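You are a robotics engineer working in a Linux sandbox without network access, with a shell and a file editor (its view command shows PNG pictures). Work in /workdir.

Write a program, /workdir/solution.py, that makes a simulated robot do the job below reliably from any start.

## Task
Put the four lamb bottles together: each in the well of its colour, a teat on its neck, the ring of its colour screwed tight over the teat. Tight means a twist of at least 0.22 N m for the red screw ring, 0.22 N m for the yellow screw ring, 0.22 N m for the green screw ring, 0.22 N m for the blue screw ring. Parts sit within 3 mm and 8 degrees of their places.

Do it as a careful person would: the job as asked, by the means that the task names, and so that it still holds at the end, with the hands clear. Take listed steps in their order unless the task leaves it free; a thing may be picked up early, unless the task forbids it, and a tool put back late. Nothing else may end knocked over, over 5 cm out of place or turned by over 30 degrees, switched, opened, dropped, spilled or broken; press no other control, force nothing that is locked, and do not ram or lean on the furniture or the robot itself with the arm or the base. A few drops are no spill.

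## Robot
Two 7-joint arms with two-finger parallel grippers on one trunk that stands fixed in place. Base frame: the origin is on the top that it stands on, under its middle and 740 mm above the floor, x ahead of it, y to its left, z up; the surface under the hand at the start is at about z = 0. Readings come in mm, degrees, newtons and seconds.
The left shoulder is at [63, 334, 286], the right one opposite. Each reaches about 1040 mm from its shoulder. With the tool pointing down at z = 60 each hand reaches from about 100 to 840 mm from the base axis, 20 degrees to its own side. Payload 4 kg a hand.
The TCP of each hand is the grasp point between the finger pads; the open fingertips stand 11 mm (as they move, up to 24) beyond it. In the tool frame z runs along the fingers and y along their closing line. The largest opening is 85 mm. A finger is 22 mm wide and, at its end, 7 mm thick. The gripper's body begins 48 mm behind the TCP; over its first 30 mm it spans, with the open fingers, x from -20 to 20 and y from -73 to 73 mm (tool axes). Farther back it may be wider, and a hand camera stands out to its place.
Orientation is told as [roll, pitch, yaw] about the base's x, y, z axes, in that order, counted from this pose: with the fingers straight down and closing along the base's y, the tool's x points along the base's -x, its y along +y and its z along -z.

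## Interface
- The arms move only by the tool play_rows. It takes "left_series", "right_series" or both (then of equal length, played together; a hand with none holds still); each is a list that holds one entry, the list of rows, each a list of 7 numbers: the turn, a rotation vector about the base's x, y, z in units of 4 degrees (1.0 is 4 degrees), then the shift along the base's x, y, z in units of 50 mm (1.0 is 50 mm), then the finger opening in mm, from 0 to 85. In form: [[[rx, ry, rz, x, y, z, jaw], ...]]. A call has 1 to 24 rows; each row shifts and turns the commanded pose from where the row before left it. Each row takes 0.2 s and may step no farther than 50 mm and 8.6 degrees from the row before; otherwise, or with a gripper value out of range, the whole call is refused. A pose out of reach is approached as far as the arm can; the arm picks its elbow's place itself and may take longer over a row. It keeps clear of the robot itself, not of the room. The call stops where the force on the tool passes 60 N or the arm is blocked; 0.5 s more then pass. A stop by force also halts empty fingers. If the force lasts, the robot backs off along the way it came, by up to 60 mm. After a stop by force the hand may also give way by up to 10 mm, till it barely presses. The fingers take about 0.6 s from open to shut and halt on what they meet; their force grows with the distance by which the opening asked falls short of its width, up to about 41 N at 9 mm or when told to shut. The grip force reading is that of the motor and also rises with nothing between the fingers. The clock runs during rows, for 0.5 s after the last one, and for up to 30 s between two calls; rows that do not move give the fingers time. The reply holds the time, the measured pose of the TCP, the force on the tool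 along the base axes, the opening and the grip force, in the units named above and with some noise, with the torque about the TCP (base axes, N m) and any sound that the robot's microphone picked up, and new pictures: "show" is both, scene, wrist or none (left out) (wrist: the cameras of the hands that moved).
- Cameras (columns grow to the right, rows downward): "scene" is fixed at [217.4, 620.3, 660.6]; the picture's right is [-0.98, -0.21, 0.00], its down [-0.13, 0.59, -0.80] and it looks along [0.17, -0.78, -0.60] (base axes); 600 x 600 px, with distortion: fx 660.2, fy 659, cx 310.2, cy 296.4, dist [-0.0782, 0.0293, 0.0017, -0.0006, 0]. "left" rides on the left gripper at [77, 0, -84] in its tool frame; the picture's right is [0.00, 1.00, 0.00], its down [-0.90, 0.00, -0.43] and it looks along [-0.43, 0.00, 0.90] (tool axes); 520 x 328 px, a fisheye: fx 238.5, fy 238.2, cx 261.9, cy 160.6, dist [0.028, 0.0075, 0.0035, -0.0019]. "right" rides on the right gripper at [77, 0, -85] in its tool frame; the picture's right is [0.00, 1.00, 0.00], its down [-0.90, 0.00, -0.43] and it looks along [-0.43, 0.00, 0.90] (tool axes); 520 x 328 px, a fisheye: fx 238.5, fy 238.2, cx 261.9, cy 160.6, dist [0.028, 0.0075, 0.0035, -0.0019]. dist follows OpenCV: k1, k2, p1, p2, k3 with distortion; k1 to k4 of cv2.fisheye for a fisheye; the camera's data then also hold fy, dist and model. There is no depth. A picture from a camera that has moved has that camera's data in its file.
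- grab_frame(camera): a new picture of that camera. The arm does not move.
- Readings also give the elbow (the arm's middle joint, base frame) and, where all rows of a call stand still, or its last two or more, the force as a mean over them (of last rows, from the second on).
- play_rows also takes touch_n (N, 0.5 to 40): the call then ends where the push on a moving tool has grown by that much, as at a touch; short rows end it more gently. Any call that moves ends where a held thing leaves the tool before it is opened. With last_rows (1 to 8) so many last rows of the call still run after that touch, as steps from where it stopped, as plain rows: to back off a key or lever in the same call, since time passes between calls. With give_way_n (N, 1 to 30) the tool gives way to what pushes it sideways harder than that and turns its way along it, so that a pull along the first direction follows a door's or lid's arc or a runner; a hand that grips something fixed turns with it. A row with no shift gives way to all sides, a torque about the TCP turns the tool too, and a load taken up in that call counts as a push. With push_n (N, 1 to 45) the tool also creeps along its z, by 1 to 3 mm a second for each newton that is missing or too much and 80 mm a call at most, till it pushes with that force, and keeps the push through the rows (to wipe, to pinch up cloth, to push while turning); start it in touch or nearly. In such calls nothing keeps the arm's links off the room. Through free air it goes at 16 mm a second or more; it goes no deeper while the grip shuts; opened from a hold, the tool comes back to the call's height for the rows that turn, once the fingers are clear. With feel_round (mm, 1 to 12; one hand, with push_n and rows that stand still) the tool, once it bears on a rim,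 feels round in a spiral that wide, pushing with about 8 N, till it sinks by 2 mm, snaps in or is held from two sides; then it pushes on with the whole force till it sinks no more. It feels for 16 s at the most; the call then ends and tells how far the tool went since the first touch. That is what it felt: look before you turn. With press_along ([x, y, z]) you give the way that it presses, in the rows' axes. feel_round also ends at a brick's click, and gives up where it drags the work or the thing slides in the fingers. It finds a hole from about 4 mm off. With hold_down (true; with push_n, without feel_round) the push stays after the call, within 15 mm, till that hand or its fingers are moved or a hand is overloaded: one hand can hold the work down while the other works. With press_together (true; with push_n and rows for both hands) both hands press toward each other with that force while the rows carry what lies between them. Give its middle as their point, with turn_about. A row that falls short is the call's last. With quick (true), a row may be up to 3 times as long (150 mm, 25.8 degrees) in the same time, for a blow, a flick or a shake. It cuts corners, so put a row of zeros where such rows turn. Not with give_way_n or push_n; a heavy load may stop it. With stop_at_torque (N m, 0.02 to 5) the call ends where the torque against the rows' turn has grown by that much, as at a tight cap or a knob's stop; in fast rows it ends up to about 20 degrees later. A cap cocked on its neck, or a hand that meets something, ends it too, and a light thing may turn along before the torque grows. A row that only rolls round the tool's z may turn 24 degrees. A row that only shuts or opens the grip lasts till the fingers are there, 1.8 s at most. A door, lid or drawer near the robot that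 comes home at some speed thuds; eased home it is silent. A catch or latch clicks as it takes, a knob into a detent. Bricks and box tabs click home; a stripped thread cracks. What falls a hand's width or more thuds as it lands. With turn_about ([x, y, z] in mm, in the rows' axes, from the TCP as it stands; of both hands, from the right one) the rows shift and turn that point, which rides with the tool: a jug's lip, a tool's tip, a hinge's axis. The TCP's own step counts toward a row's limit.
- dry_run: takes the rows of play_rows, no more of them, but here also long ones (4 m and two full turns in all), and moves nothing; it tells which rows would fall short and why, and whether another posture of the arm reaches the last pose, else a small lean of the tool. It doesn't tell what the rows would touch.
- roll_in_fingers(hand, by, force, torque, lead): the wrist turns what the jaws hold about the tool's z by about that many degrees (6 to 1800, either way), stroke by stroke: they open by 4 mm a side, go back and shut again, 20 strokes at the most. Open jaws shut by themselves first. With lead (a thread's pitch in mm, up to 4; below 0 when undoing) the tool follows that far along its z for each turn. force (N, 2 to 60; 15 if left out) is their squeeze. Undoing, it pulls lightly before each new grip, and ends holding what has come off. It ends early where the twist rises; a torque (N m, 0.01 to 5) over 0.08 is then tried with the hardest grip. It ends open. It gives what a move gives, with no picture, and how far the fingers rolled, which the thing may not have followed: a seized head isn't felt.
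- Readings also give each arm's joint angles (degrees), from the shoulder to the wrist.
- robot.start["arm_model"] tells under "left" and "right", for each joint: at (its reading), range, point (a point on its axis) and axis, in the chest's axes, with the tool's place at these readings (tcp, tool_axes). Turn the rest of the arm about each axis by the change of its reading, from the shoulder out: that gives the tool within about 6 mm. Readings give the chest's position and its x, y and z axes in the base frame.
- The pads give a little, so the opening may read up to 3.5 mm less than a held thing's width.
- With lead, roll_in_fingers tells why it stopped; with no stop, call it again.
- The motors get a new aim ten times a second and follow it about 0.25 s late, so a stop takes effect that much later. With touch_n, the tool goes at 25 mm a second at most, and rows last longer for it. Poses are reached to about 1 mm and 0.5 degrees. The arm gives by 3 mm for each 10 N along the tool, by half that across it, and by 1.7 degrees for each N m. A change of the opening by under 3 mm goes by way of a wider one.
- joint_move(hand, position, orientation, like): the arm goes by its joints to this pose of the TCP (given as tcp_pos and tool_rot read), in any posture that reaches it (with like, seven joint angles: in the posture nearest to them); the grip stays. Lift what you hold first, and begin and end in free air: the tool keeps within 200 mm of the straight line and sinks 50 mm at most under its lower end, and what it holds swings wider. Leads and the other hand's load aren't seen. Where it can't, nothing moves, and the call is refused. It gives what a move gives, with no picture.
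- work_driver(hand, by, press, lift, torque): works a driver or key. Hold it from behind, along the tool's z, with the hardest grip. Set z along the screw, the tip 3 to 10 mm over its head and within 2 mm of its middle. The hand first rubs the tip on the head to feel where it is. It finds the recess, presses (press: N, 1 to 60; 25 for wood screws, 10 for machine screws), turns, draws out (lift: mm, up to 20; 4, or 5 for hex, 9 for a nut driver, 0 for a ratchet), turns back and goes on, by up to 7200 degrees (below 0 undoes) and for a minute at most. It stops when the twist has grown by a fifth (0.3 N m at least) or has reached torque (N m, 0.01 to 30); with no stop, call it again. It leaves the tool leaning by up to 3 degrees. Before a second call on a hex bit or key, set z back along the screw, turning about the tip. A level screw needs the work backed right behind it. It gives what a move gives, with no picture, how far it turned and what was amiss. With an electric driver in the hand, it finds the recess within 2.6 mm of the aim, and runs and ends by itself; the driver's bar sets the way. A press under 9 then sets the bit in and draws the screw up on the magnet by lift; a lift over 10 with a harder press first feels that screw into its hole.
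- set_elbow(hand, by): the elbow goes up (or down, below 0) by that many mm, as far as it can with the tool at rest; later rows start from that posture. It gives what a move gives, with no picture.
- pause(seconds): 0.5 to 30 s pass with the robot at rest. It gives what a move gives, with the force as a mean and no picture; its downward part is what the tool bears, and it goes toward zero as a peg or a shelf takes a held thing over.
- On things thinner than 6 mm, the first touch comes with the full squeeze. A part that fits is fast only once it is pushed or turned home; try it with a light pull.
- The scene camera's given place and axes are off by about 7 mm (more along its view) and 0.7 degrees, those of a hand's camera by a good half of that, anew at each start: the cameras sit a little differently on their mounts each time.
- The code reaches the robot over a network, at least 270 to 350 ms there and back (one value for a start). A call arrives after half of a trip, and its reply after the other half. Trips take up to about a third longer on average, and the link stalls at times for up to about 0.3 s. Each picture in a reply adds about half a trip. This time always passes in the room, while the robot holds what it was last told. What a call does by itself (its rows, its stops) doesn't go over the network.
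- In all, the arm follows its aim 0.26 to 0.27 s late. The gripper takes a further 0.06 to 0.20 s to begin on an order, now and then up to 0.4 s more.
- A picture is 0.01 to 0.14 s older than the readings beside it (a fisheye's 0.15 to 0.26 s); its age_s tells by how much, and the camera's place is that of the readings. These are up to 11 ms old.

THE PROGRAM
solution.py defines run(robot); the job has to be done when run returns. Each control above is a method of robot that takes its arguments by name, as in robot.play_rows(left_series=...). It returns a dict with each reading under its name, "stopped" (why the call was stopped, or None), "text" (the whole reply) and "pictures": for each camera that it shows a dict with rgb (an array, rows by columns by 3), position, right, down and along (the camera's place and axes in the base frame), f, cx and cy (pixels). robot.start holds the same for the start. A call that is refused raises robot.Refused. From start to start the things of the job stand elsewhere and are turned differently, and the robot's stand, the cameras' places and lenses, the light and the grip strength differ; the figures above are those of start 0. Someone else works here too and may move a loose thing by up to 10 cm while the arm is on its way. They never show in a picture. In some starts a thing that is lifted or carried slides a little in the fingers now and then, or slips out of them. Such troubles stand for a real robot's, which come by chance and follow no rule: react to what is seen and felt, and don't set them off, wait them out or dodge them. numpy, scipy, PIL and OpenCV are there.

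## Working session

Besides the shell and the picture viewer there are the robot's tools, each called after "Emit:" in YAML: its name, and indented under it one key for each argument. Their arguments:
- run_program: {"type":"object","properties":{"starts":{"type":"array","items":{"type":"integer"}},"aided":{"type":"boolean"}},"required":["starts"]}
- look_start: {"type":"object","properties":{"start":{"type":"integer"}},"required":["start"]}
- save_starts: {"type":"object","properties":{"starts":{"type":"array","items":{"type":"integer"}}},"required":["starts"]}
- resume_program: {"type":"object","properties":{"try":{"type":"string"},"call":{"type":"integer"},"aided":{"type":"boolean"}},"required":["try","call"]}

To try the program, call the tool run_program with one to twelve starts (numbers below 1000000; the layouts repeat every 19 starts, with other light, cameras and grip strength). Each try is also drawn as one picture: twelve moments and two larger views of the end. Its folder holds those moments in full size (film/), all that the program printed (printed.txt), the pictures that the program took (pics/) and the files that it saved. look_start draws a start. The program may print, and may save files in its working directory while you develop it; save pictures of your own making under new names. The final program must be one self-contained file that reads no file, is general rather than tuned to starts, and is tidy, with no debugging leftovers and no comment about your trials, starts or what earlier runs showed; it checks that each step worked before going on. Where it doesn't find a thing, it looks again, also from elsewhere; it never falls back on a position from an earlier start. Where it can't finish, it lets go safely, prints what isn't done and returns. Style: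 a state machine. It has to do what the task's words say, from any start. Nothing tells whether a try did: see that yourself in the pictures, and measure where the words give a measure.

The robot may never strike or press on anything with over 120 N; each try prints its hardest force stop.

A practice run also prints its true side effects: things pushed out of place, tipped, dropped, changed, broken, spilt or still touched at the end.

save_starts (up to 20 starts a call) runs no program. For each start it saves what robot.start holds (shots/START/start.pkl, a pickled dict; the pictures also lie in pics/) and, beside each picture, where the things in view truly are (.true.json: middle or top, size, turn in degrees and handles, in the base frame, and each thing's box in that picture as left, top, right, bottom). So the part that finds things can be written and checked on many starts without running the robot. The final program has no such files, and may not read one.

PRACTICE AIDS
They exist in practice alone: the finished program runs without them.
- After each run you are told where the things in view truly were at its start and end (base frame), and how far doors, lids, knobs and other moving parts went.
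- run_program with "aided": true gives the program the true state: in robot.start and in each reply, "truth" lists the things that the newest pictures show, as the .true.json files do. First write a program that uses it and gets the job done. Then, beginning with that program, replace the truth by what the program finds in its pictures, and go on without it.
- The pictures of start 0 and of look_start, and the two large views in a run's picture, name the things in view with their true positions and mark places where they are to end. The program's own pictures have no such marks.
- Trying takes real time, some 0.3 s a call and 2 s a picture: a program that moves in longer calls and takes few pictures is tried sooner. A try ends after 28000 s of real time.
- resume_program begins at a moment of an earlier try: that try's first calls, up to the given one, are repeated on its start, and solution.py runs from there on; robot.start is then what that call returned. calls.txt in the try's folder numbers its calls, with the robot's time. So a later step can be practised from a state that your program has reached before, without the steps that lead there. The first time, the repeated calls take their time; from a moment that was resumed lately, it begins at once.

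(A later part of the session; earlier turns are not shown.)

```bash
cd /workdir && cat src/60_plan.py
```

```text
# ---------------------------------------------------------------------------------------------
# Planning: which hand, in which pose, by which way
# ---------------------------------------------------------------------------------------------

YAWS = np.arange(0.0, 360.0, 15.0)
LEANS = (0.0, 12.0, -12.0, 22.0, -22.0, 30.0, -30.0, 38.0, -38.0, 46.0, -46.0)
MOST_LEAN = 80
JOINT_SPEED, STOP_TIME = 20.0, 1.5
LEAN_COST, HOLD_COST = 0.4, 12.0
ROBOT_MARGIN = 12.0
CALIBRATION_FLOOR = BOTTLE.height + 30
LOOKING_FLOOR = STACK_TOP + 10  # above any part, wherever it has got to
SCREW_HOLD = RING.upright_holds[0]
SCREW_GRIP_HEIGHT = 129.0       # of the fingertips
LONGEST_STROKE = 150.0

CAMERA_POLE = [Solid(shift(z=22), (50, 50, 22), 50, 5.0), Solid(shift(z=66), (32, 32, 22), 32, 5.0),
               Solid(shift(-17, 0, 96), (88, 26, 10), 0, 8.0), rod((5, 0, 100), (-165, 0, 900), 24, ROBOT_MARGIN)]


@dataclass
class Option:
    """A pose for a hand to work in, the one above it from which it gets there, and a cost in seconds."""
    arm: Arm
    pose: np.ndarray
    hover: np.ndarray
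    joints: np.ndarray
    cost: float
    hold: Hold = None

    @property
    def eye(self):
        return moved(self.pose, CAMERA_IN_TOOL)


def cheapest(options):
    return min(options, key=lambda option: option.cost, default=None)


def travel_time(first_joints, second_joints):
    return abs(first_joints - second_joints).max(axis=-1) / JOINT_SPEED


def quickest_way(postures, room_between, least_room):
    """The postures that lead from the first one to the second, each leg with enough room; or None."""
    queue, reached = [(0.0, 0.0, (0,))], set()
    while queue:
        _, time, way = heapq.heappop(queue)
        if way[-1] in reached or len(way) > 1 and room_between(*postures[list(way[-2:])]) < least_room:
            continue
        if way[-1] == 1:
            return postures[list(way[1:])]
        reached.add(way[-1])
        for index, posture in enumerate(postures):
            then = time + STOP_TIME + travel_time(postures[way[-1]], posture)
            heapq.heappush(queue, (then + travel_time(posture, postures[1]), then, (*way, index)))
    return None


def gripping_pose(part, hold, yaw, lean):
    """The tool's pose for gripping a part, with the fingertips above the bench and the part's wide foot."""
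    reach = fingertip_reach(hold.width)
    pad = grid((-PAD_HALF_WIDTH, PAD_HALF_WIDTH), [0], (reach, reach - 20))
    pose = shift(*moved(part.pose, [0, 0, hold.height])) @ tool_pose(yaw, lean) @ shift(z=hold.inset - reach)
    lowest = moved(inverse(part.pose) @ pose, pad)[:, 2].min()
    pose = shift(*max(hold.lowest - lowest, 0) * part.pose[:3, 2]) @ pose
    return raised(pose, max(max(part.bottom, 0) + 2.0 - moved(pose, pad)[:, 2].min(), 0))


def gripping_yaws(part, hold):
    """The yaws in which the fingers close as a hold wants it, and square to a bottle's flat sides."""
    if part.tipped:
        return heading(part.pose[:, 2]) + hold.skew + np.array([0.0, 180.0])
    return heading(part.pose[:, 0]) + np.arange(0.0, 360.0, 90.0) if part.kind is BOTTLE else YAWS


def in_hand(part, hold, pose):
    """The part in the frame of the tool that has gripped it; the pads centre it and set it square."""
    local = inverse(pose) @ part.pose
    if hold.skew != ENDWISE:
        local = shift(local[0, 3], 0, local[2, 3]) @ turn(y=heading([local[2, 2], local[0, 2]]))
    return Part(part.kind, part.colour, local, hold=replace(hold, gap=JAW_GAP))


def load_in_view(load, tool, view):
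    """The load as the hand's camera shows it, for it may have slid up or down; a tiny change counts as none."""
    def contrast(rise):
        return load.at(raised(tool @ load.pose, rise)).drawn(view).contrast()

    rise = max(np.arange(6.0, -load.kind.height / 4 - 10, -1.0), key=contrast)
    return load.at(inverse(tool) @ raised(tool @ load.pose, rise)) if abs(rise) > 2 else load


def placing_pose(load, point, yaw):
    """The tool's pose that stands its load on a point."""
    return shift(*point) @ turn(z=yaw) @ inverse(load.pose)


def load_spheres(load):
    spheres = []
    for half, corner, low, high in load.kind.blocks:
        radius = min(half, (high - low) / 2, 13.0)
        across = (half - radius) * (1.0 if corner < half else 0.71)
        heights = np.linspace(low + radius, high - radius, int((high - low) / radius / 1.5) + 1)
        middles = np.unique(grid((-across, across), (-across, across), heights), axis=0)
        spheres += [(*middle, radius + 2.0) for middle in moved(load.pose, middles)]
    return np.array(spheres)


def tool_spheres(opening, load=None):
    return hand_spheres(opening) if load is None else np.r_[hand_spheres(opening), load_spheres(load)]


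def undersides(poses, spheres):
    return (moved(poses, spheres[:, :3])[..., 2] - spheres[:, 3]).min(axis=-1)


class Planner:
    def __init__(self, workplace, arms):
        self.workplace, self.arms = workplace, arms
        self.workers = list(arms)   # those that can reach the rack
        self.rest_postures = {arm: arm.joints for arm in arms}
        self.tried = []             # options that have been tried in vain

    def other(self, arm):
        return self.arms[1 - self.arms.index(arm)]

    @staticmethod
    def links(arm, joints):
        elbow, wrist, pose = (values[0] for values in arm.forward(joints))
        solids = [Solid(pose @ shift(30, 0, -85), (85, 75, 110), 40, ROBOT_MARGIN)]
        for start, end in ((arm.shoulder, elbow), (elbow, wrist), (wrist, moved(pose, [0, 0, -150]))):
            overhang = unit(end - start) * LINK_RADIUS
            solids.append(rod(start - overhang, end + overhang, LINK_RADIUS + 8, ROBOT_MARGIN))
        return solids

    def stand_solids(self):
        return CAMERA_POLE + [rod(arm.shoulder * [1, 1, 0], arm.shoulder + [0, 0, 45], LINK_RADIUS, ROBOT_MARGIN)
                              for arm in self.arms]

    def robot_solids(self, arm):
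        """The robot as one arm meets it, with the other arm at rest."""
        return self.stand_solids() + self.links(self.other(arm), self.rest_postures[self.other(arm)])

    def clearances(self, arm, joints, spheres, ignored=()):
        """For each posture, the least room between the arm and the things round it."""
        elbows, wrists, poses = arm.forward(joints)
        links = np.concatenate([np.linspace(elbows, wrists, 6, axis=1),
                                np.linspace(elbows, arm.shoulder, 7, axis=1)[:, 1:4]], axis=1)
        middles = np.concatenate([moved(poses, spheres[:, :3]), links], axis=1)
        radii = np.r_[spheres[:, 3], np.full(links.shape[1], LINK_RADIUS + 8)]
        solids = self.robot_solids(arm) + self.workplace.fixtures() + self.workplace.part_solids(ignored)
        room = [(solid.distance(middles) - radii).min(axis=1) - solid.margin for solid in solids]
        bulky = radii > 10
        return np.min(room + [(middles[:, bulky, 2] - radii[bulky]).min(axis=1)], axis=0)

    def options(self, arm, poses, opening, hover_level, ignored=(), load=None):
        """Those of the poses that the arm can come down to from a level, each with its cost."""
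        poses, carried = np.array(poses), tool_spheres(opening, load)
        rise = np.maximum(hover_level - undersides(poses, carried), 0.0)
        (low, low_fits), (half, half_fits), (high, high_fits) = (arm.postures(raised(poses, share * rise))
                                                                 for share in (0.0, 0.5, 1.0))
        chosen = np.flatnonzero(low_fits & half_fits & high_fits & (abs(high - low).max(axis=1) < 50))
        if not len(chosen):
            return []
        poses, rise, low, half, high = (values[chosen] for values in (poses, rise, low, half, high))
        room = self.clearances(arm, high, carried, ignored)
        if rise.any():
            room = np.min([room] + [self.clearances(arm, joints, hand_spheres(opening), ignored)
                                    for joints in (low, half)], axis=0)
        spare = np.min([low - JOINT_LOW, JOINT_HIGH - low, high - JOINT_LOW, JOINT_HIGH - high], axis=(0, 2))
        lean = np.degrees(np.arccos(np.clip(-poses[:, 2, 2], -1, 1)))
        costs = LEAN_COST * np.maximum(lean, 2 * lean - 45)
        costs += 30 * (1 - room.clip(max=20) / 20) ** 2 + 8 * (1 - spare.clip(max=12) / 12) ** 2
        for tried in self.tried:
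            if tried.arm is arm:
                alike = np.einsum("nij,ij->n", poses[:, :3, :3], tried.pose[:3, :3]) > 2.8
                costs += 40 * (alike & (length(poses[:, :3, 3] - tried.pose[:3, 3]) < 40))
        return [Option(arm, pose, raised(pose, by), joints, cost)
                for pose, by, joints, cost, free in zip(poses, rise, high, costs, room > 0) if free]

    def from_here(self, options):
        """The options, with the time that it takes to get to them added to their costs."""
        postures = {arm: arm.joints for arm in self.arms}
        for option in options:
            other = self.other(option.arm)
            option.cost += (travel_time(postures[option.arm], option.joints)
                            + travel_time(postures[other], self.rest_postures[other]))
        return options

    def picks(self, arm, part, hold, lean, ignored=()):
        poses = [gripping_pose(part, hold, yaw, lean) for yaw in gripping_yaws(part, hold)]
        options = self.options(arm, poses, hold.opening, self.workplace.level_over(part), [part, *ignored])
        return [replace(option, hold=hold) for option in self.from_here(options)]

    def seatings(self, arm, load, well, ignored=()):
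        seated = self.workplace.in_place(load.kind, well)
        poses = [placing_pose(load, seated.pose[:3, 3], yaw) for yaw in gripping_yaws(seated, load.hold)]
        level = (seated.top if load.kind is BOTTLE else STACK_TOP) + HOVER_GAP
        return self.options(arm, poses, load.hold.opening, level, [*self.workplace.stack(well), *ignored], load)

    def free_spots(self, part):
        """A few open spots of the bench near a part, from which it could be taken to its place."""
        workplace = self.workplace
        spots = workplace.bench_spots(50.0, 90.0)
        solids = workplace.fixtures() + workplace.part_solids([part]) + self.stand_solids()
        room = np.min([solid.distance(spots) for solid in solids], axis=0)
        spots = spots[room > 65][np.argsort((length(spots - part.middle) - 4 * room.clip(max=130))[room > 65])]
        tested, chosen = [], []
        for spot in spots * [1, 1, 0]:
            if len(chosen) < 6 and len(tested) < 12 and all(length(spot - other) > 140 for other in tested):
                tested.append(spot)
                if self.transfers(part.at(shift(*spot)), [part]):
                    chosen.append(spot)
        return chosen

    def settings_down(self, arm, load, tilt, spots, ignored=()):
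        """The poses that rest the load on one of the spots, with its axis at a tilt."""
        def miss(lean):
            return abs(tilt_of(tool_pose(0, lean) @ load.pose) - tilt) + abs(lean) / 90

        lean = min(range(-MOST_LEAN, MOST_LEAN + 1), key=miss)
        if miss(lean) > 5 or not spots:
            return []
        resting = load.at(tool_pose(0, lean) @ load.pose)
        tool = shift(*-resting.middle[:2], -resting.bottom) @ tool_pose(0, lean)
        poses = [flat_pose(*spot[:2], yaw) @ tool for spot in spots for yaw in YAWS]
        level = self.workplace.loose_top() + HOVER_GAP
        return self.options(arm, poses, load.hold.opening, level, ignored, load)

    def transfers(self, part, ignored=()):
        """The picks after which the same hand can put the part in its place."""
        def seatings(arm, load):
            wells = self.workplace.wells_for(part)
            return [seating for well in wells for seating in self.seatings(arm, load, well, [part, *ignored])]

        return self._picks_for(part, seatings, ignored) if part.standing else []

    def relays(self, part, spots=None, tilts=None):
        """The picks after which the part can be set down in the open, as nearly upright as can be."""
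        spots = spots or self.free_spots(part)
        for tilt in tilts or part.kind.resting_tilts:
            picks = self._picks_for(part, partial(self.settings_down, tilt=tilt, spots=spots, ignored=[part]))
            if picks:
                return picks
        return []

    def resting_place(self, arm):
        """Where to rest an arm's load: upright if that can be, or else so that the next grip can turn it further."""
        load, spots, tilts = arm.load, self.free_spots(arm.carried), arm.load.kind.resting_tilts
        for rank, tilt in enumerate(tilts):
            options = sorted(self.from_here(self.settings_down(arm, load, tilt, spots)), key=lambda option: option.cost)
            for option in options[::len(options) // 20 + 1] if rank else ():
                if self.relays(load.at(option.pose @ load.pose), spots, tilts[:rank]):
                    return option
            if options:
                return options[0]
        return None

    def _picks_for(self, part, placings, ignored=()):
        """The picks that have one of the placings to follow them, each at the cost of both."""
        options = []
        for (rank, hold), lean, arm in itertools.product(enumerate(part.holds()), LEANS, self.workers):
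            if options and HOLD_COST * rank + 2 * LEAN_COST * abs(lean) * part.standing > cheapest(options).cost:
                continue
            following = None
            for pick in self.picks(arm, part, hold, lean, ignored):
                if following is None or part.tipped:
                    following = placings(arm, in_hand(part, hold, pick.pose))
                if following:
                    pick.cost += HOLD_COST * rank + min(placing.cost + travel_time(pick.joints, placing.joints)
                                                        for placing in following)
                    options.append(pick)
        return options

    def stroke(self, ring, well):
        """The middle of the longest stroke by which a hand can turn a seated ring, and that stroke's angle."""
        step, strokes = YAWS[1], []
        grip = ring.at(shift(*ring.pose[:2, 3], SCREW_GRIP_HEIGHT - SCREW_HOLD.lowest))
        for arm, lean in itertools.product(self.workers, LEANS[:5]):
            options = self.from_here(self.options(
                arm, [gripping_pose(grip, SCREW_HOLD, yaw, lean) for yaw in YAWS], SCREW_HOLD.opening,
                STACK_TOP + HOVER_GAP, self.workplace.stack(well)))
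            options.sort(key=lambda option: option.joints[6])
            linked = [length(turn_between(first.pose, second.pose)) < 1.5 * step
                      and abs(first.joints - second.joints).max() < 3 * step
                      for first, second in zip(options, options[1:])]
            for middle, half in itertools.product(range(len(options)), range(2, int(LONGEST_STROKE / step / 2) + 1)):
                if half <= middle < len(options) - half and all(linked[middle - half:middle + half]):
                    angle = 2 * half * step
                    cost = max(option.cost for option in options[middle - half:middle + half + 1]) + 4000 / angle
                    strokes.append((cost, options[middle], angle))
        return min(strokes, key=lambda stroke: stroke[0], default=(0, None, 0))[1:]

    def viewpoints(self, arms, point, ranges, floor):
        """Poses above a floor from which a hand's camera has a clear view of a point."""
        ahead, options = unit(np.array([-0.2, 0.0, 1.0])), []
        poses = np.array([shift(*point) @ tool_pose(yaw, lean) @ shift(*-(CAMERA_IN_TOOL + distance * ahead))
                          for yaw, lean, distance in grid(YAWS, (0, 15, -15, 30, -30, 45, -45), ranges)])
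        poses = poses[undersides(poses, hand_spheres(WIDE_OPEN)) > floor]
        for arm in arms if len(poses) else ():
            solids = self.robot_solids(arm) + self.workplace.fixtures() + self.workplace.part_solids()
            blinds = [solid for solid in solids if solid.distance(point) > 5]
            clear = in_sight(moved(poses, [CAMERA_IN_TOOL])[:, 0], point, blinds)
            options += self.options(arm, poses[clear], WIDE_OPEN, 0.0) if clear.any() else []
        return self.from_here(options)

    def calibration_viewpoint(self, arm, views):
        """A view of the rack: the first one from high up, the others from near by and with the wrist turned."""
        def cost(option):
            turns = [abs(wrapped(heading(option.pose[:, 1]) - heading(view.pose[:, 0]))) for view in views]
            return (option.cost + abs(option.pose[2, 3] - (180.0 if views else 330.0)) / 10 - min([*turns, 100.0]) / 3
                    + length(option.eye - self.workplace.rack[:3, 3]) / 40)

        points = moved(self.workplace.rack, grid((0, -100, 100), [0], [RACK_TOP + 5]))
        options = [self.viewpoints([arm], point, (220, 280, 380), CALIBRATION_FLOOR) for point in points]
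        return min(itertools.chain(*options), key=cost, default=None)

    def close_viewpoint(self, point, views):
        """A view of a point from near by, and from another side than the given ones."""
        options = [option for option in self.viewpoints(self.workers, point, (200, 250, 300, 360, 440), LOOKING_FLOOR)
                   if all(unit(option.eye - point) @ unit(view.eye - point) < 0.8 for view in views)]
        return min(options, key=lambda option: option.cost + length(option.eye - point) / 5, default=None)

    def choose_rest_postures(self):
        """Each idle arm waits folded up, high above the bench and turned away from the other one."""
        for arm in self.arms:
            poses = [shift(*arm.shoulder[:2]) @ turn(z=arm.side * swing) @ shift(260, 0, CLUTTER_TOP + 70)
                     @ tool_pose(180 + roll, 0) for swing in range(-30, 76, 15) for roll in (0, 90, -90)]
            options = self.options(arm, poses, WIDE_OPEN, 0.0)
            for option in options:
                option.cost += abs(option.joints[6]) / 100 - arm.side * option.pose[1, 3] / 30
            if options:
                self.rest_postures[arm] = cheapest(options).joints

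    def headroom(self, arm, level):
        """How far the hand can go straight up on its way to clear a level."""
        spheres = tool_spheres(arm.opening, arm.load)
        rises = np.linspace(0, max(level - undersides(arm.pose, spheres), 0), 9)
        joints, fit = arm.postures(np.array([raised(arm.pose, rise) for rise in rises]))
        room = self.clearances(arm, joints, hand_spheres(arm.opening))
        return float(rises[fit & (room >= min(room[0], 0))].max(initial=0.0))

    def route(self, arm, goal, floor):
        """The postures by which the arm gets to a goal, clear of everything and above a floor."""
        spheres, ends = tool_spheres(arm.opening, arm.load), np.array([arm.joints, goal])
        end_poses = arm.forward(ends)[2]
        floor = min(floor, undersides(end_poses, spheres).min() - 3.0)

        def room_between(first, second):
            joints = np.linspace(first, second, int(abs(first - second).max() / 4) + 12)
            poses = arm.forward(joints)[2]
            path = poses[:, :3, 3]
            plain = (length(path - np.linspace(path[0], path[-1], len(path))).max() < 160
                     and path[:, 2].min() > path[[0, -1], 2].min() - 35 and undersides(poses, spheres).min() > floor)
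            return self.clearances(arm, joints, spheres).min() if plain else -np.inf

        direct = np.linspace(*ends, 5)
        lifted = [np.minimum(direct - [0, by, 0, 0, 0, -by, 0], JOINT_HIGH) for by in (7, 16, 28)]
        folded = direct * [1, 0, 0, 0, 0, 0, 1] + [0, 0, 0, 100, 0, 80, 0]
        room_at_ends = self.clearances(arm, ends, spheres).min() - 1.0
        for room, aside in ((12.0, [0]), (0.0, [0, -70, 70])):
            nearby, fit = arm.postures(np.array([shift(*by) @ pose for pose in end_poses
                                                 for by in grid(aside, aside, (15, 45, 90, 150, 230))]))
            way = quickest_way(np.concatenate([ends, nearby[fit], *lifted, folded]), room_between,
                               min(room, room_at_ends))
            if way is not None:
                return way
        raise Setback(f"there is no free way for the {arm.hand} arm")
```

```bash
cd /workdir && cat src/70_job.py
```

```text
# ---------------------------------------------------------------------------------------------
# The job
# ---------------------------------------------------------------------------------------------

SNUG_TWIST = 0.1
TIGHT_TWIST = 0.3               # leaves a reserve over the 0.22 that the task asks for
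TIGHTENING_STEP = 1.5
MOST_TURNS = 7
MOST_SETBACKS = 40
MOST_REVIEWS = 2
SEATING_TRIALS = ((0, 0), (0, 0), (2, 0), (-2, 0), (0, 1.5), (0, -1.5), (4, 0), (-4, 0))


class Job:
    """A state machine: each state is a method that does one step, checks it and returns the next state.

    A state that meets trouble raises a Setback, which leads to the state recover.
    """

    def __init__(self, robot):
        self.link = Link(robot)
        self.arms = [Arm(self.link, hand) for hand in HANDS]
        self.scene_camera = Camera("scene")
        self.workplace = Workplace()
        self.planner = Planner(self.workplace, self.arms)
        self.first_views = []
        self.setbacks = self.reviews = 0
        self.fallback = self.locate_rack    # the state to go on from after a setback
        self.arm = self.arms[0]     # the arm at work,
        self.option = None          # the pose that it is working in,
        self.part = None            # the part that it is after,
        self.well = None            # and the well that this goes to
        self.trials = iter(())
        self.stroke = 0.0
        self.askew = False          # whether the ring has jammed on its way down

    def run(self):
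        state = self.raise_hands
        while state is not None:
            try:
                state = state()
            except Setback as setback:
                self.note_setback(setback)
                state = self.recover
            if self.setbacks > MOST_SETBACKS and state not in (self.finish, None):
                state = self.give_up

    def note_setback(self, trouble):
        print(f"Setback: {trouble}.")
        self.setbacks += 1

    # States: getting to know the workplace

    def raise_hands(self):
        for arm in self.arms:
            missing = CLUTTER_TOP + 10 - undersides(arm.pose, hand_spheres(arm.opening))
            if missing > 0:
                arm.move_straight(raised(arm.pose, missing))
            self.planner.rest_postures[arm] = arm.joints
        return self.locate_rack

    def locate_rack(self):
        """Looks from above where the cameras hint that the rack is, and else all round."""
        views = [self.link.view(camera) for camera in (self.scene_camera, *(arm.camera for arm in self.arms))]
        self.first_views = views[1:]
        hints = [rack for rack, seen in sorted(map(find_rack, views), key=lambda found: -found[1]) if seen > 0.2]
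        if hints:
            self.workplace.rack = hints[0]
            self.planner.choose_rest_postures()
        for point in [*(rack[:3, 3] for rack in hints), *grid((300, 550, 100), (0, -300, 300, -550, 550), [0])]:
            option = cheapest(self.planner.viewpoints(self.arms, point + [0, 0, RACK_TOP + 5], (380, 440), CLUTTER_TOP))
            if option is not None:
                self.travel(option, CLUTTER_TOP, WIDE_OPEN)
                self.first_views.append(self.link.view(self.arm.camera))
                rack, seen = find_rack(self.first_views[-1])
                if seen > 0.55:
                    self.workplace.rack = rack
                    self.workplace.leaflets = find_leaflets(self.first_views, rack)
                    self.planner.choose_rest_postures()
                    return self.calibrate
        self.workplace.rack = None
        raise Setback("the rack is not to be seen")

    def calibrate(self):
        """Learns how a hand's camera sits on its mount, by looking at the rack in several turns of the wrist."""
        self.fallback = self.calibrate
        workplace, waiting = self.workplace, [arm for arm in self.planner.workers if not arm.camera.calibrated]
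        if not waiting:
            return self.survey
        arm = self.arm if self.arm in waiting else waiting[0]
        views = [view for view in self.first_views[-1:] if view.camera is arm.camera]
        while len(views) < 3:
            option = self.planner.calibration_viewpoint(arm, views)
            if option is None:
                self.planner.workers.remove(arm)
                return self.calibrate
            self.travel(option, CALIBRATION_FLOOR - 5, WIDE_OPEN)
            views.append(self.link.view(arm.camera))
            self.first_views.append(views[-1])
        rack_is_known = self.planner.other(arm).camera.calibrated
        rack_freedom = [0.2, 0.2, 0, 0, 0, 0.1] if rack_is_known else [8, 8, 0, 0, 0, 2]
        rack = fit_marks(views, workplace.rack, rack_freedom, [5, 5, 5, 0.5, 0.5, 0.5], (14, 10, 7, 5, 3, 2, 2))
        if sorted(marks_seen(view, rack) for view in views)[1] < 0.3:
            arm.camera.error = np.zeros(6)
            raise Setback(f"the {arm.hand} camera's views of the rack do not agree")
        arm.camera.calibrated = True
        if not rack_is_known:
            workplace.rack = rack
        return self.calibrate

    def survey(self):
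        self.fallback = self.choose
        self.workplace.leaflets = find_leaflets(self.first_views, self.workplace.rack)
        self.workplace.start_search(self.workplace.rack[:3, 3])
        for view in reversed(self.first_views):
            self.workplace.take_in(view, self.planner.stand_solids())
        return self.choose

    # States: choosing the next step, and finding parts

    def choose(self):
        """Settles on the next step: first the bottles, then the teats, then the rings."""
        workplace = self.workplace
        for self.well in COLOURS:
            if (RING, self.well) in workplace.seated and self.well not in workplace.tight:
                return self.reach_for_ring
        for kind in KINDS:
            lacking = workplace.lacking(kind)
            workplace.clues.sort(key=lambda clue: clue.colour not in lacking)
            if workplace.clues and workplace.clues[0].colour in lacking:
                return self.examine
            if lacking and len(workplace.unsearched):
                return self.search
            parts = [part for part in workplace.loose if part.kind is kind and workplace.wells_for(part)]
            for plan in (self.planner.transfers, self.planner.relays):
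                picks = [(pick, part) for part in parts for pick in plan(part)]
                if picks:
                    self.option, self.part = min(picks, key=lambda pick: pick[0].cost)
                    return self.approach
        return self.review

    def search(self):
        """Looks at the next patch of the bench that no view has covered."""
        workplace = self.workplace
        spot, workplace.unsearched = workplace.unsearched[0], workplace.unsearched[1:]
        option = cheapest(self.planner.viewpoints(self.planner.workers, spot, (380, 460), LOOKING_FLOOR))
        if option is not None:
            self.look_from(option)
        return self.choose

    def examine(self):
        """Looks from two sides at a patch of colour, or at the place where a part was lost."""
        workplace, views = self.workplace, []
        clue = workplace.clues.pop(0)
        workplace.examined.append(clue.point)
        while len(views) < 2:
            option = self.planner.close_viewpoint(clue.point, views)
            if option is None:
                return self.choose
            views.append(self.look_from(option))
        workplace.take_in_pair(views, clue)
        return self.choose

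    def review(self):
        """With work left but no part that can be taken, everything is looked over anew, from other viewpoints."""
        workplace = self.workplace
        if len(workplace.tight) == len(COLOURS) or self.reviews == MOST_REVIEWS:
            return self.finish
        self.reviews += 1
        workplace.loose = [part for part in workplace.loose if not workplace.wells_for(part)]
        for kind in KINDS:
            for well in workplace.vacancies(kind):
                workplace.note_lost(workplace.in_place(kind, well))
        return self.choose

    # States: moving a part

    def approach(self):
        self.travel(self.option, self.workplace.loose_top() + 10, self.option.hold.opening)
        return self.aim

    def aim(self):
        """Looks at the part from just above it, for it may have been moved, and again till it is seen at rest."""
        workplace, expected = self.workplace, self.part
        self.look()
        seen = [part for part in workplace.loose if part.name == expected.name
                and length(part.middle - expected.middle) < 20 and (part is not expected or part.quality > SURE)]
        if not seen:
            self.lose(expected, "is not where it was seen")
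        self.part = seen[0]
        if abs(tilt_of(self.part.pose) - tilt_of(expected.pose)) > 10:
            raise Setback(f"the {expected.name} lies another way up than it seemed to")
        if length(self.part.middle - expected.middle) > 2.5:
            return self.aim
        picks = self.planner.picks(self.arm, self.part, self.option.hold, lean_of(self.option.pose))
        pick = min(picks, key=lambda pick: travel_time(pick.joints, self.arm.joints), default=None)
        if pick is None or length(turn_between(self.arm.pose, pick.pose)) > 12:
            raise Setback(f"the {expected.name} cannot be gripped as was planned")
        self.option = pick
        return self.grip

    def grip(self):
        arm, part, hold = self.arm, self.part, self.option.hold
        if arm.lower_to(self.option.pose, force=6.0, stride=5.0) and apart(arm.pose, self.option.pose) > 4:
            self.lose(part, "is not free for the fingers")
        arm.set_jaw(0.0)
        if not -4.5 < arm.opening - hold.width < 4.5 + hold.spread:
            self.lose(part, "is not properly between the fingers")
        gripped = best_fit([part.refitted(self.link.view(arm.camera))], POSSIBLE) or part
        arm.load = in_hand(gripped, hold, arm.pose)
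        self.workplace.loose.remove(part)
        self.lift(self.workplace.level_over(part))
        return self.carry if gripped.standing else self.set_down

    def carry(self):
        arm = self.arm
        self.look_at_load()
        seatings = [(seating, well) for well in self.workplace.wells_for(arm.load)
                    for seating in self.planner.from_here(self.planner.seatings(arm, arm.load, well))]
        if not seatings:
            return self.set_down
        option, self.well = min(seatings, key=lambda seating: seating[0].cost)
        self.travel(option, self.workplace.loose_top() + 10)
        self.trials = iter(SEATING_TRIALS)
        return self.seat

    def seat(self):
        """Lines the part up with its place by sight, and lowers it in by feel."""
        arm, kind, workplace = self.arm, self.arm.load.kind, self.workplace
        trial = next(self.trials, None)
        if trial is None:
            raise Setback(f"the {arm.load.name} does not go into its place")
        seat = workplace.seat_in_view(kind, self.well, self.look_at_load())
        if seat is None:
            self.lose(workplace.stack(self.well)[-1], "has left its place")
        yaw = yaw_of(self.option.pose)
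        if kind is BOTTLE:
            yaw += (heading(seat[:, 0]) - yaw + 45) % 90 - 45
        pose = placing_pose(arm.load, seat[:3, 3] + moved(turn(z=yaw), [*trial, 0]), yaw)
        touched = (arm.lower_to(raised(pose, kind.entry_height - kind.seat_height), force=4.0, stride=5.0)
                   or arm.lower_to(raised(pose, -8.0), force=kind.seating_force, stride=kind.seating_stride))
        self.check_load()
        if touched and arm.pose[2, 3] - pose[2, 3] < kind.seat_slack:
            return self.release
        arm.move_straight(raised(pose, self.option.hover[2, 3] - self.option.pose[2, 3]))
        return self.seat

    def release(self):
        workplace, kind = self.workplace, self.arm.load.kind
        felt = workplace.in_place(kind, self.well)
        workplace.note_seated(felt, self.well)
        self.let_go()
        seen = workplace.seated_in_views(kind, self.well, [self.link.view(self.arm.camera)])
        if seen is None:
            self.lose(felt, "is not to be seen in its place")
        workplace.note_seated(seen, self.well)
        return self.choose

    def set_down(self):
        """Rests the part on a free spot of the bench, as nearly upright as can be, to be gripped afresh."""
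        self.look_at_load()
        self.note_setback(f"the {self.arm.load.name} needs another grip")
        option = self.planner.resting_place(self.arm)
        if option is not None:
            self.travel(option, self.workplace.loose_top() + 10)
            self.look_at_load()
        self.put_down()
        return self.choose

    # States: screwing a ring down

    def reach_for_ring(self):
        self.part = self.workplace.seated[RING, self.well]
        option, self.stroke = self.planner.stroke(self.part, self.well)
        if option is None:
            raise Setback(f"no hand can turn the {self.part.name}")
        self.travel(option, self.workplace.loose_top() + 10, SCREW_HOLD.opening)
        if self.arm.lower_to(option.pose, force=6.0, stride=5.0):
            self.lose(self.part, "is not free for the fingers")
        return self.back_ring_off if self.askew else self.run_ring_down

    def run_ring_down(self):
        """Turns the ring with a light grip, stroke by stroke, till it gets snug."""
        for _ in range(int(MOST_TURNS * 360 / self.stroke)):
            self.wind_back(self.stroke / 2)
            steps = screwing_steps(self.arm.pose, self.part.middle, self.stroke)
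            if self.arm.play([STILL, *steps], jaw=SCREW_HOLD.width - 5.5, stop_at_torque=SNUG_TWIST):
                return self.tighten
        self.workplace.loose.append(self.workplace.seated.pop((RING, self.well)))
        raise Setback(f"the {self.part.name} does not find the thread, and has to come off again")

    def tighten(self):
        """Turns the ring bit by bit with the hardest grip, till at a standstill it bears the twist that is wanted."""
        arm, centre = self.arm, self.part.middle
        self.wind_back(0.0)
        arm.set_jaw(0.0)
        for _ in range(int(self.stroke / 2 / TIGHTENING_STEP)):
            arm.play(screwing_steps(arm.pose, centre, TIGHTENING_STEP))
            if arm.twist_about(centre) > TIGHT_TWIST:
                return self.check_ring
        self.note_setback(f"the {self.part.name} is not tight yet")
        return self.run_ring_down

    def check_ring(self):
        workplace = self.workplace
        self.arm.set_jaw(SCREW_HOLD.opening)
        self.lift(STACK_TOP + HOVER_GAP)
        ring = workplace.seated_in_views(RING, self.well, [self.link.view(self.arm.camera)])
        if ring is None:
            self.lose(self.part, "is not to be seen in its place")
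        workplace.note_seated(ring, self.well)
        self.askew = ring.bottom > RING.seat_height - THREAD_LENGTH + 3.0
        if self.askew:
            raise Setback(f"the {ring.name} resists but is not down")
        workplace.tight.add(self.well)
        return self.choose

    def back_ring_off(self):
        """Undoes a ring that has jammed, so that it can find the thread anew."""
        self.askew = False
        for _ in range(int(540 / self.stroke)):
            self.wind_back(-self.stroke / 2)
            self.arm.set_jaw(0.0)
            self.arm.play(screwing_steps(self.arm.pose, self.part.middle, -self.stroke), stop_at_torque=1.0)
        return self.run_ring_down

    # States: trouble, and the end

    def recover(self):
        """Gets the hand clear of the work, and goes on from what it then holds."""
        arm = self.arm
        if arm.load is not None:
            arm.set_jaw(0.0)
        if arm.load is not None and not arm.holds_load:
            self.workplace.note_lost(arm.carried)
            arm.load = None
        elif self.option is not None:
            self.planner.tried.append(self.option)
        self.option = None
        if arm.load is None and arm.jaw < arm.opening - 2.0:
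            arm.set_jaw(min(arm.opening + JAW_GAP, WIDE_OPEN))
        self.lift(STACK_TOP + HOVER_GAP)
        return self.fallback if arm.load is None else self.set_down

    def give_up(self):
        with contextlib.suppress(Setback):
            if self.arm.load is not None and self.arm.holds_load:
                self.put_down()
            self.recover()
        return self.finish

    def finish(self):
        for arm in self.arms:
            with contextlib.suppress(Setback):
                self.rest(arm)
        for well, name in COLOUR_NAMES.items():
            missing = [f"its {kind.name} is not in place" for kind in KINDS if (kind, well) not in self.workplace.seated]
            if missing or well not in self.workplace.tight:
                print(f"Not done at the {name} well: {', '.join(missing) or 'its ring is not tight'}.")
        if len(self.workplace.tight) == len(COLOURS):
            print("All four bottles are put together.")

    # Moves and looks that the states share

    def travel(self, option, floor, opening=None):
        """Brings a hand to hover over its pose, once the other arm is out of the way."""
        self.arm, self.option = option.arm, option
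        self.rest(self.planner.other(option.arm))
        if opening is not None and opening != option.arm.jaw:
            option.arm.set_jaw(opening)
        for joints in self.planner.route(option.arm, option.joints, floor):
            option.arm.move_joints(joints)

    def rest(self, arm):
        if travel_time(arm.joints, self.planner.rest_postures[arm]) > 0.4:
            for joints in self.planner.route(arm, self.planner.rest_postures[arm], CLUTTER_TOP):
                arm.move_joints(joints)

    def lift(self, level):
        """Raises the hand and its load straight up above a level, or as far toward it as there is room."""
        rise = self.planner.headroom(self.arm, level)
        if rise > 0:
            self.arm.move_straight(raised(self.arm.pose, rise))

    def look(self):
        view = self.link.view(self.arm.camera)
        self.workplace.take_in(view, self.planner.robot_solids(self.arm))
        return view

    def look_from(self, option):
        self.travel(option, LOOKING_FLOOR, WIDE_OPEN)
        self.planner.tried.append(option)
        return self.look()

    def lose(self, part, trouble):
        """Gives up what was known about a part, so that it is looked for afresh."""
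        self.workplace.note_lost(part)
        raise Setback(f"the {part.name} {trouble}")

    def check_load(self):
        if not self.arm.holds_load:
            raise Setback(f"the {self.arm.load.name} has slipped out of the fingers")

    def look_at_load(self):
        """Sees whether the part has slid in the fingers, and if so where to."""
        self.check_load()
        view = self.link.view(self.arm.camera)
        self.arm.load = load_in_view(self.arm.load, self.arm.pose, view)
        return view

    def let_go(self):
        """Opens the fingers and draws them clear."""
        part, self.arm.load = self.arm.carried, None
        self.arm.set_jaw(part.hold.opening)
        self.lift(max(part.top, self.workplace.top_near(part.middle)) + HOVER_GAP)

    def put_down(self):
        """Lowers the part straight down onto whatever is under it; how it comes to rest remains to be seen."""
        arm = self.arm
        pose = raised(arm.pose, -arm.carried.bottom)
        if not arm.lower_to(raised(pose, 8.0), force=4.0, stride=5.0):
            arm.lower_to(raised(pose, -8.0), force=2.5, stride=1.2)
        self.workplace.note_lost(arm.carried)
        self.let_go()

    def wind_back(self, angle):
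        """Lets go of the ring and turns to where the middle of a stroke is this angle ahead."""
        arm, centre = self.arm, self.part.middle
        goal = screwed(self.option.pose, centre, -angle)
        back = wrapped(yaw_of(arm.pose) - yaw_of(goal))
        steps = screwing_steps(arm.pose, centre, back) + straight_steps(screwed(arm.pose, centre, back), goal, 5.0)
        stopped = arm.play([STILL, *steps], jaw=SCREW_HOLD.width + 10)
        if stopped:
            raise Setback(f"the {arm.hand} hand could not turn back: {stopped}")


def run(robot):
    Job(robot).run()
```

```bash
cd /workdir && cat dev/drop.py dev/build.sh dev/trace.py dev/t17.py dev/t11.py dev/story.py dev/ed.py
```

```text
# ---- development: drops parts on purpose, to practise the recovery (not part of the final program) ----
_P_DROP={'bottle':.5,'teat':.4,'ring':.4}; _MOST_DROPS=2; MOST_SETBACKS=60
_travel=Job.travel; _drops=Counter(); _rng=np.random.default_rng()
def _dropping_travel(self,option,floor,opening=None):
    arm=option.arm
    if arm.load is None or option.pose[2,3]<90 or tilt_of(arm.carried.pose)>10 or _drops[arm.load.kind]>=_MOST_DROPS or _rng.random()>_P_DROP[arm.load.kind.name]: return _travel(self,option,floor,opening)
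    _drops[arm.load.kind]+=1; phase=_rng.choice(['lift','carry','carry','hover']); steps=[STILL]*3
    if phase=='hover': _travel(self,option,floor,opening)
    if phase=='carry':
        way=self.planner.route(arm,option.joints,floor)
        for q in way[:-1]: arm.move_joints(q)
        q0=arm.joints; f=_rng.uniform(.1,.9); arm.move_joints(q0+f*(way[-1]-q0))
        d=option.hover[:3,3]-arm.pose[:3,3]; steps=[np.r_[d*min(1,70/length(d))/4,0,0,0]]*4
    self.link.robot.note('  DROP',arm.load.name,phase); print('DROP',arm.load.name,phase)
    arm.play(steps,jaw=arm.opening+14); arm.play([STILL]*2); arm.set_jaw(0.0)
    raise Setback('dropped')
Job.travel=_dropping_travel
def _quiet(self,trouble): self.setbacks+=1
Job.note_setback=_quiet
cd /workdir; python3 - "$@" <<'P'
import glob,sys
t="\n\n".join(open(f).read() for f in sorted(glob.glob('src/*.py')))
open('dev/sol.py','w').write(t)
if sys.argv[1:]==['final']: open('solution.py','w').write(t)
elif sys.argv[1:]: open('solution.py','w').write(t+"\n\n"+"\n".join(open(f).read() for f in sys.argv[1:]))
P
# ---- development tracing (not part of the final program) ----
import pickle as _pickle, time as _time, traceback as _tb
np.set_printoptions(precision=1,suppress=True,linewidth=250)
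class _Logged:
    def __init__(s,robot):
        s._r=robot; s.Refused=robot.Refused; s.start=robot.start; s.log=[('start',{},s._pack(robot.start))]; s.lines=[]; s.t0=_time.time(); s.clock=0
    def _pack(s,r):
        r=dict(r); r['pictures']={c:{**p,'rgb':cv2.imencode('.png',np.asarray(p['rgb']))[1].tobytes()} for c,p in r.get('pictures',{}).items()}; return r
    def note(s,*a): s.lines.append(' '.join(map(str,a)))
    def __getattr__(s,name):
        def f(**k):
            t=_time.time()
            try: r=getattr(s._r,name)(**k)
            except s.Refused as e:
                s.log.append((name,k,str(e))); s.note('   REFUSED',name,e,k.get('position'),k.get('orientation')); raise
            s.log.append((name,k,s._pack(r))); s.clock=r.get('clock',s.clock)
            h=k.get('hand') or ('left' if 'left_series' in k else 'right' if 'right_series' in k else None)
            ex={a:b for a,b in r.items() if not a.startswith(('left_','right_','chest','clock','pictures','left joints allow','right joints allow','text','truth')) and b}
            if h: s.note('   %d'%(len(s.log)-1),name[:5],h[0],{a:round(b,2) for a,b in k.items() if isinstance(b,float)} or '','t',r['clock'],'rt %.1f'%(_time.time()-t),*[np.array(r[h+'_'+a]) for a in('tcp_pos','tool_rot','force')],'Mz',r[h+'_moment'][2],'o',r[h+'_opening'],r[h+'_gripper_force'],'q',np.round(r[h+'_joint angles']).astype(int),ex or '')
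            else: s.note('   %d'%(len(s.log)-1),name,*k.values(),'rt %.1f'%(_time.time()-t),ex or '')
            return r
        return f
def _pp(p): return 'None' if p is None else '%s %s tilt %d q %.2f'%(p.name,p.middle,tilt_of(p.pose),p.quality)
def _instrument(job,note):
    last=[[]]
    def wrap(name):
        f=getattr(job,name)
        def g():
            note('STATE',name,_pp(job.part) if name in('approach','grip') else [(c.colour,c.point.round().tolist()) for c in job.workplace.clues] if name=='examine' else '', (job.option.hold.width,job.option.hold.gap,round(lean_of(job.option.pose))) if name=='approach' else '')
            t=_time.process_time()
            try: r=f()
            except Setback as e: note('  SETBACK',e); raise
            finally:
                if _time.process_time()-t>4: note('  cpu %.1f'%(_time.process_time()-t))
                now=list(job.workplace.loose); same=lambda a,b:a.name==b.name and length(a.middle-b.middle)<12 and abs(tilt_of(a.pose)-tilt_of(b.pose))<10
                new=[p for p in now if not any(same(p,o) for o in last[0])]; gone=[o for o in last[0] if not any(same(p,o) for p in now)]; last[0]=now
                if new: note('  loose+','; '.join(map(_pp,new)))
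                if gone and name!='grip': note('  loose-','; '.join(map(_pp,gone)))
            if name=='survey':
                note('  rack',job.workplace.rack[:2,3],heading(job.workplace.rack[:,0]),[a.camera.error.round(2).tolist() for a in job.arms],[np.r_[l[:2,3],heading(l[:,0])] for l in job.workplace.leaflets])
            if name in('grip','seat') and job.arm.load is not None: note('  load',job.arm.load.pose[:3,3],'slant %.1f'%lean_of(inverse(job.arm.load.pose)),'foot',job.arm.carried.pose[:3,3])
            if name in('release','check_ring'):
                p=job.workplace.stack(job.well)[-1]; note('  seated',_pp(p),'off',(p.pose-job.workplace.in_place(p.kind,job.well).pose)[:3,3])
            if name=='examine': note('  seatedcount',len(job.workplace.seated))
            return r
        g.__name__=name; setattr(job,name,g)
    names=list(Job.__dict__); 
    for n in names[names.index('note_setback')+1:names.index('travel')]: wrap(n)
def run(robot):
    r=_Logged(robot); job=Job(r); _instrument(job,r.note)
    try: job.run()
    except Exception: print(_tb.format_exc()[-1500:])
    finally:
        print('sim %d s, real %d s, calls %d, setbacks %d'%(r.clock,_time.time()-r.t0,len(r.log),job.setbacks))
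        open('trace.txt','w').write('\n'.join(r.lines)+'\n'); _pickle.dump(r.log,open('log.pkl','wb'))
from t11 import *
rng=np.random.default_rng(int(sys.argv[1])); res=Counter(); worst=0
for s in map(int,sys.argv[2:]):
  for kind,tilt in ((BOTTLE,90),(BOTTLE,90),(TEAT,102),(RING,90),(RING,180)):
    W,P,arms=world(s)
    for k in KINDS[:KINDS.index(kind)]:
        for w in COLOURS: W.note_seated(W.in_place(k,w),w)
    mine=[p for p in W.loose if p.kind is kind]; rng.shuffle(mine); n=rng.integers(0,len(mine))
    for p in mine[:n]: w=W.wells_for(p)[0]; W.loose.remove(p); W.note_seated(W.in_place(kind,w),w)
    p=mine[n]; W.loose.remove(p); goal=W.in_place(kind,W.wells_for(p)[0]).middle
    while True:
        xy=(p.middle+(goal-p.middle)*rng.choice([0,0,rng.random(),1]))[:2]+rng.normal(0,45,2)
        q=p.at(flat_pose(*xy,rng.random()*360)@turn(y=tilt)@shift(z=-kind.height/2)); q=q.at(raised(q.pose,-q.bottom))
        if min(so.distance(q.points).min() for so in W.fixtures()+W.part_solids()+P.stand_solids())>0: break
    W.loose.append(q); t=time.time(); o=cheapest(P.relays(q)); worst=max(worst,time.time()-t)
    res[kind.name,tilt,o is not None]+=1
    if o is None: print('NO',s,q.name,tilt,q.middle.round(),'axis',round(heading(q.pose[:,2])),'rack',W.rack[:2,3].round(),'gap',round(min(so.distance(q.points).min() for so in W.fixtures()+W.part_solids([q])+P.stand_solids())),'spots',len(P.free_spots(q)))
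    else: res[kind.name,tilt,'lean>=30' if abs(lean_of(o.pose))>25 else 'small']+=1
print(sorted(res.items(),key=str),worst)
from util import *
R=pickle.load(open('tmp/racks.pkl','rb'))
R={s:R[s][2] for s in R}
for s,(x,y) in {0:(264,-55),1:(265,-105),2:(265,-305),3:(265,-105),6:(265,-55),7:(265,-55),8:(265,-105),10:(265,-305),11:(215,-55),12:(215,-355),17:(215,-455),18:(265,-205)}.items(): R[s]=flat_pose(x,y,-90)
CN={v:k for k,v in COLOUR_NAMES.items()}
class Fake:
    def __init__(s,d): s.start=d
def setj(arm,q):
    P=arm.forward(q)[2][0]; r=arm.link.readings; r[arm.hand+'_joint angles']=q; r[arm.hand+'_tcp_pos']=P[:3,3]; r[arm.hand+'_tool_rot']=Rotation.from_matrix((P@turn(y=180))[:3,:3]).as_euler('xyz',degrees=True)
def world(s):
    d,th=shot(s); link=Link(Fake(d)); arms=[Arm(link,h) for h in HANDS]
    W=Workplace(); W.rack=R[s]
    for t in th:
        n=t['name'].split(); T=flat_pose(*t['centre'][:2],t['yaw'])
        if n[-1]=='leaflet': W.leaflets.append(T@shift(y=-96))
        if n[-1] in('bottle','teat','ring'): W.loose.append(Part({'bottle':BOTTLE,'teat':TEAT,'ring':RING}[n[-1]],CN.get(n[0],ORANGE),T))
    P=Planner(W,arms); P.choose_rest_postures()
    for a in arms: setj(a,P.rest_postures[a])
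    return W,P,arms
lean=lambda o:np.degrees(np.arcsin(o.pose[2,0]))
def go(P,arm,q,fl):
    o=P.other(arm); T=0
    for a,g in((o,P.rest_postures[o]),(arm,q)):
        if travel_time(a.joints,g)<.01: continue
        try: rt=P.route(a,g,fl)
        except Setback as e:
            sp=tool_spheres(a.opening,a.load); J=np.linspace(a.joints,g,12); po=a.forward(J)[2]; print('   !!',e,a.joints,g,a.load and a.load.name,'\n',np.c_[po[:,:3,3],undersides(po,sp),P.clearances(a,J,sp)].T.round()); rt=[g]
        for x in rt: T+=1.5+travel_time(a.joints,x); setj(a,x)
    return T
def simulate(W,P,arms):
    out=[]; T=0
    for kind in KINDS:
        while True:
            c=[(cheapest(P.transfers(p)),p) for p in W.loose if p.kind is kind and W.wells_for(p)]
            ok=[x for x in c if x[0]]
            if not ok:
                for o,p in c: out.append('!!NO %s %s relays %d'%(p.name,p.middle.round(),len(P.relays(p))))
                break
            o,p=min(ok,key=lambda x:x[0].cost); a=o.arm; a.link.readings[a.hand+'_opening']=o.hold.opening
            T+=go(P,a,o.joints,W.loose_top()+8); W.loose.remove(p); a.load=in_hand(p,o.hold,o.pose)
            up=raised(o.pose,max(W.loose_top(),RACK_TOP)+HOVER_GAP); q,f=a.postures(up[None]); setj(a,q[0] if f[0] else o.joints)
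            s,w=min(((s,w) for w in W.wells_for(p) for s in P.from_here(P.seatings(a,a.load,w))),key=lambda x:x[0].cost)
            T+=go(P,a,s.joints,W.loose_top()+8); a.load=None; W.seated[kind,w]=W.in_place(kind,w)
            out.append('%s%s%s:%d'%(kind.name[0],a.hand[0].upper(),'(%d)'%round(lean(o)) if abs(lean(o))>1 else '',o.cost)+('' if o.hold==p.holds()[0] else '<h%d>'%p.holds().index(o.hold)))
            if kind is RING:
                o,ang=P.stroke(W.seated[kind,w],w)
                if o is None: out.append('!!NOSTROKE')
                else: out.append('[%s%s %d]'%(o.arm.hand[0].upper(),'(%d)'%round(lean(o)) if abs(lean(o))>1 else '',ang)); T+=go(P,o.arm,o.joints,60)
    return out,T
if __name__=='__main__':
  for s in map(int,sys.argv[1:]) if sys.argv[1:] else range(19):
    t0=time.time(); W,P,arms=world(s); rest=[P.rest_postures[a][[0,6]].round() for a in arms]
    out,T=simulate(W,P,arms); print(s,'cpu %d move %d'%(time.time()-t0,T),*rest,' '.join(out),flush=True)
# usage: story.py RUN START [from to]: the unusual parts of a try, with the truth after each drop
from util import *
run,s=int(sys.argv[1]),sys.argv[2]; lo,hi=(int(sys.argv[3]),int(sys.argv[4])) if sys.argv[3:] else (0,9999)
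L=open(rundir((run,s))+'/trace.txt').read().splitlines(); log=pickle.load(open(rundir((run,s))+'/log.pkl','rb'))
n=0; odd=False; out=[]; seen=set()
sq=lambda l:re.sub(r'(\d)\.\d*(?=[ \],])',r'\1',re.sub(r' +',' ',l)).replace('[ ','[').replace(' ]',']').replace('rubber ','').replace('STATE ','').replace(' tilt ',' t').strip()
for l in L:
    m=re.match(r'   (\d+) ',l)
    if m:
        n=int(m[1]); r=log[n][2]
        if lo<=n<=hi and isinstance(r,dict):
            if 'force' in (r.get('stopped') or '') and 'changed' not in r['stopped']: out.append('!!'+r['stopped'][:90])
            if log[n][0]=='grab_frame':
              for p in true_parts(r.get('truth') or []):
                key=(p.name,tuple(np.round(p.middle/6)),p.t.get('tilt',0)//6)
                if (p.t.get('tilt',0)>4 or 3<p.t['foot_top_z'][0]<8) and key not in seen: seen.add(key); out.append('TRUE<%s %s t%d>'%(p.name,p.middle.round().astype(int).tolist(),p.t['tilt']))
        continue
    if not lo<=n<=hi: continue
    if 'DROP' in l: out.append('\n%d:'%n)
    if 'SETBACK' in l or 'DROP' in l or l.startswith(('STATE examine','STATE review','STATE search')): odd=True
    if odd and not l.startswith(('STATE choose','STATE recover','STATE aim','  load','  seatedcount','  SETBACK dropped','STATE carry','STATE release')):
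        l=sq(l.replace(' q 0.',' q'))
        out.append(('%d:'%n if 'SETBACK' in l else '')+('grip' if l.startswith('grip') else l[:l.index('[')] if l.startswith('seated') else l[:l.index(')')] if l.startswith('examine') else l))
    if l.startswith('seated'): odd=False
print(' | '.join(out))
S='/workdir/src/'
import glob
def path(p): return glob.glob(S+p+'*')[0] if not p.startswith('/') else p
def sub(p,a,b):
    p=path(p); t=open(p).read(); assert t.count(a)==1,(p,a,t.count(a)); open(p,'w').write(t.replace(a,b))
def between(p,a,b,new):
    p=path(p); t=open(p).read(); i=t.index(a); j=t.index(b,i+1) if b else len(t); open(p,'w').write(t[:i]+new+t[j:])
```

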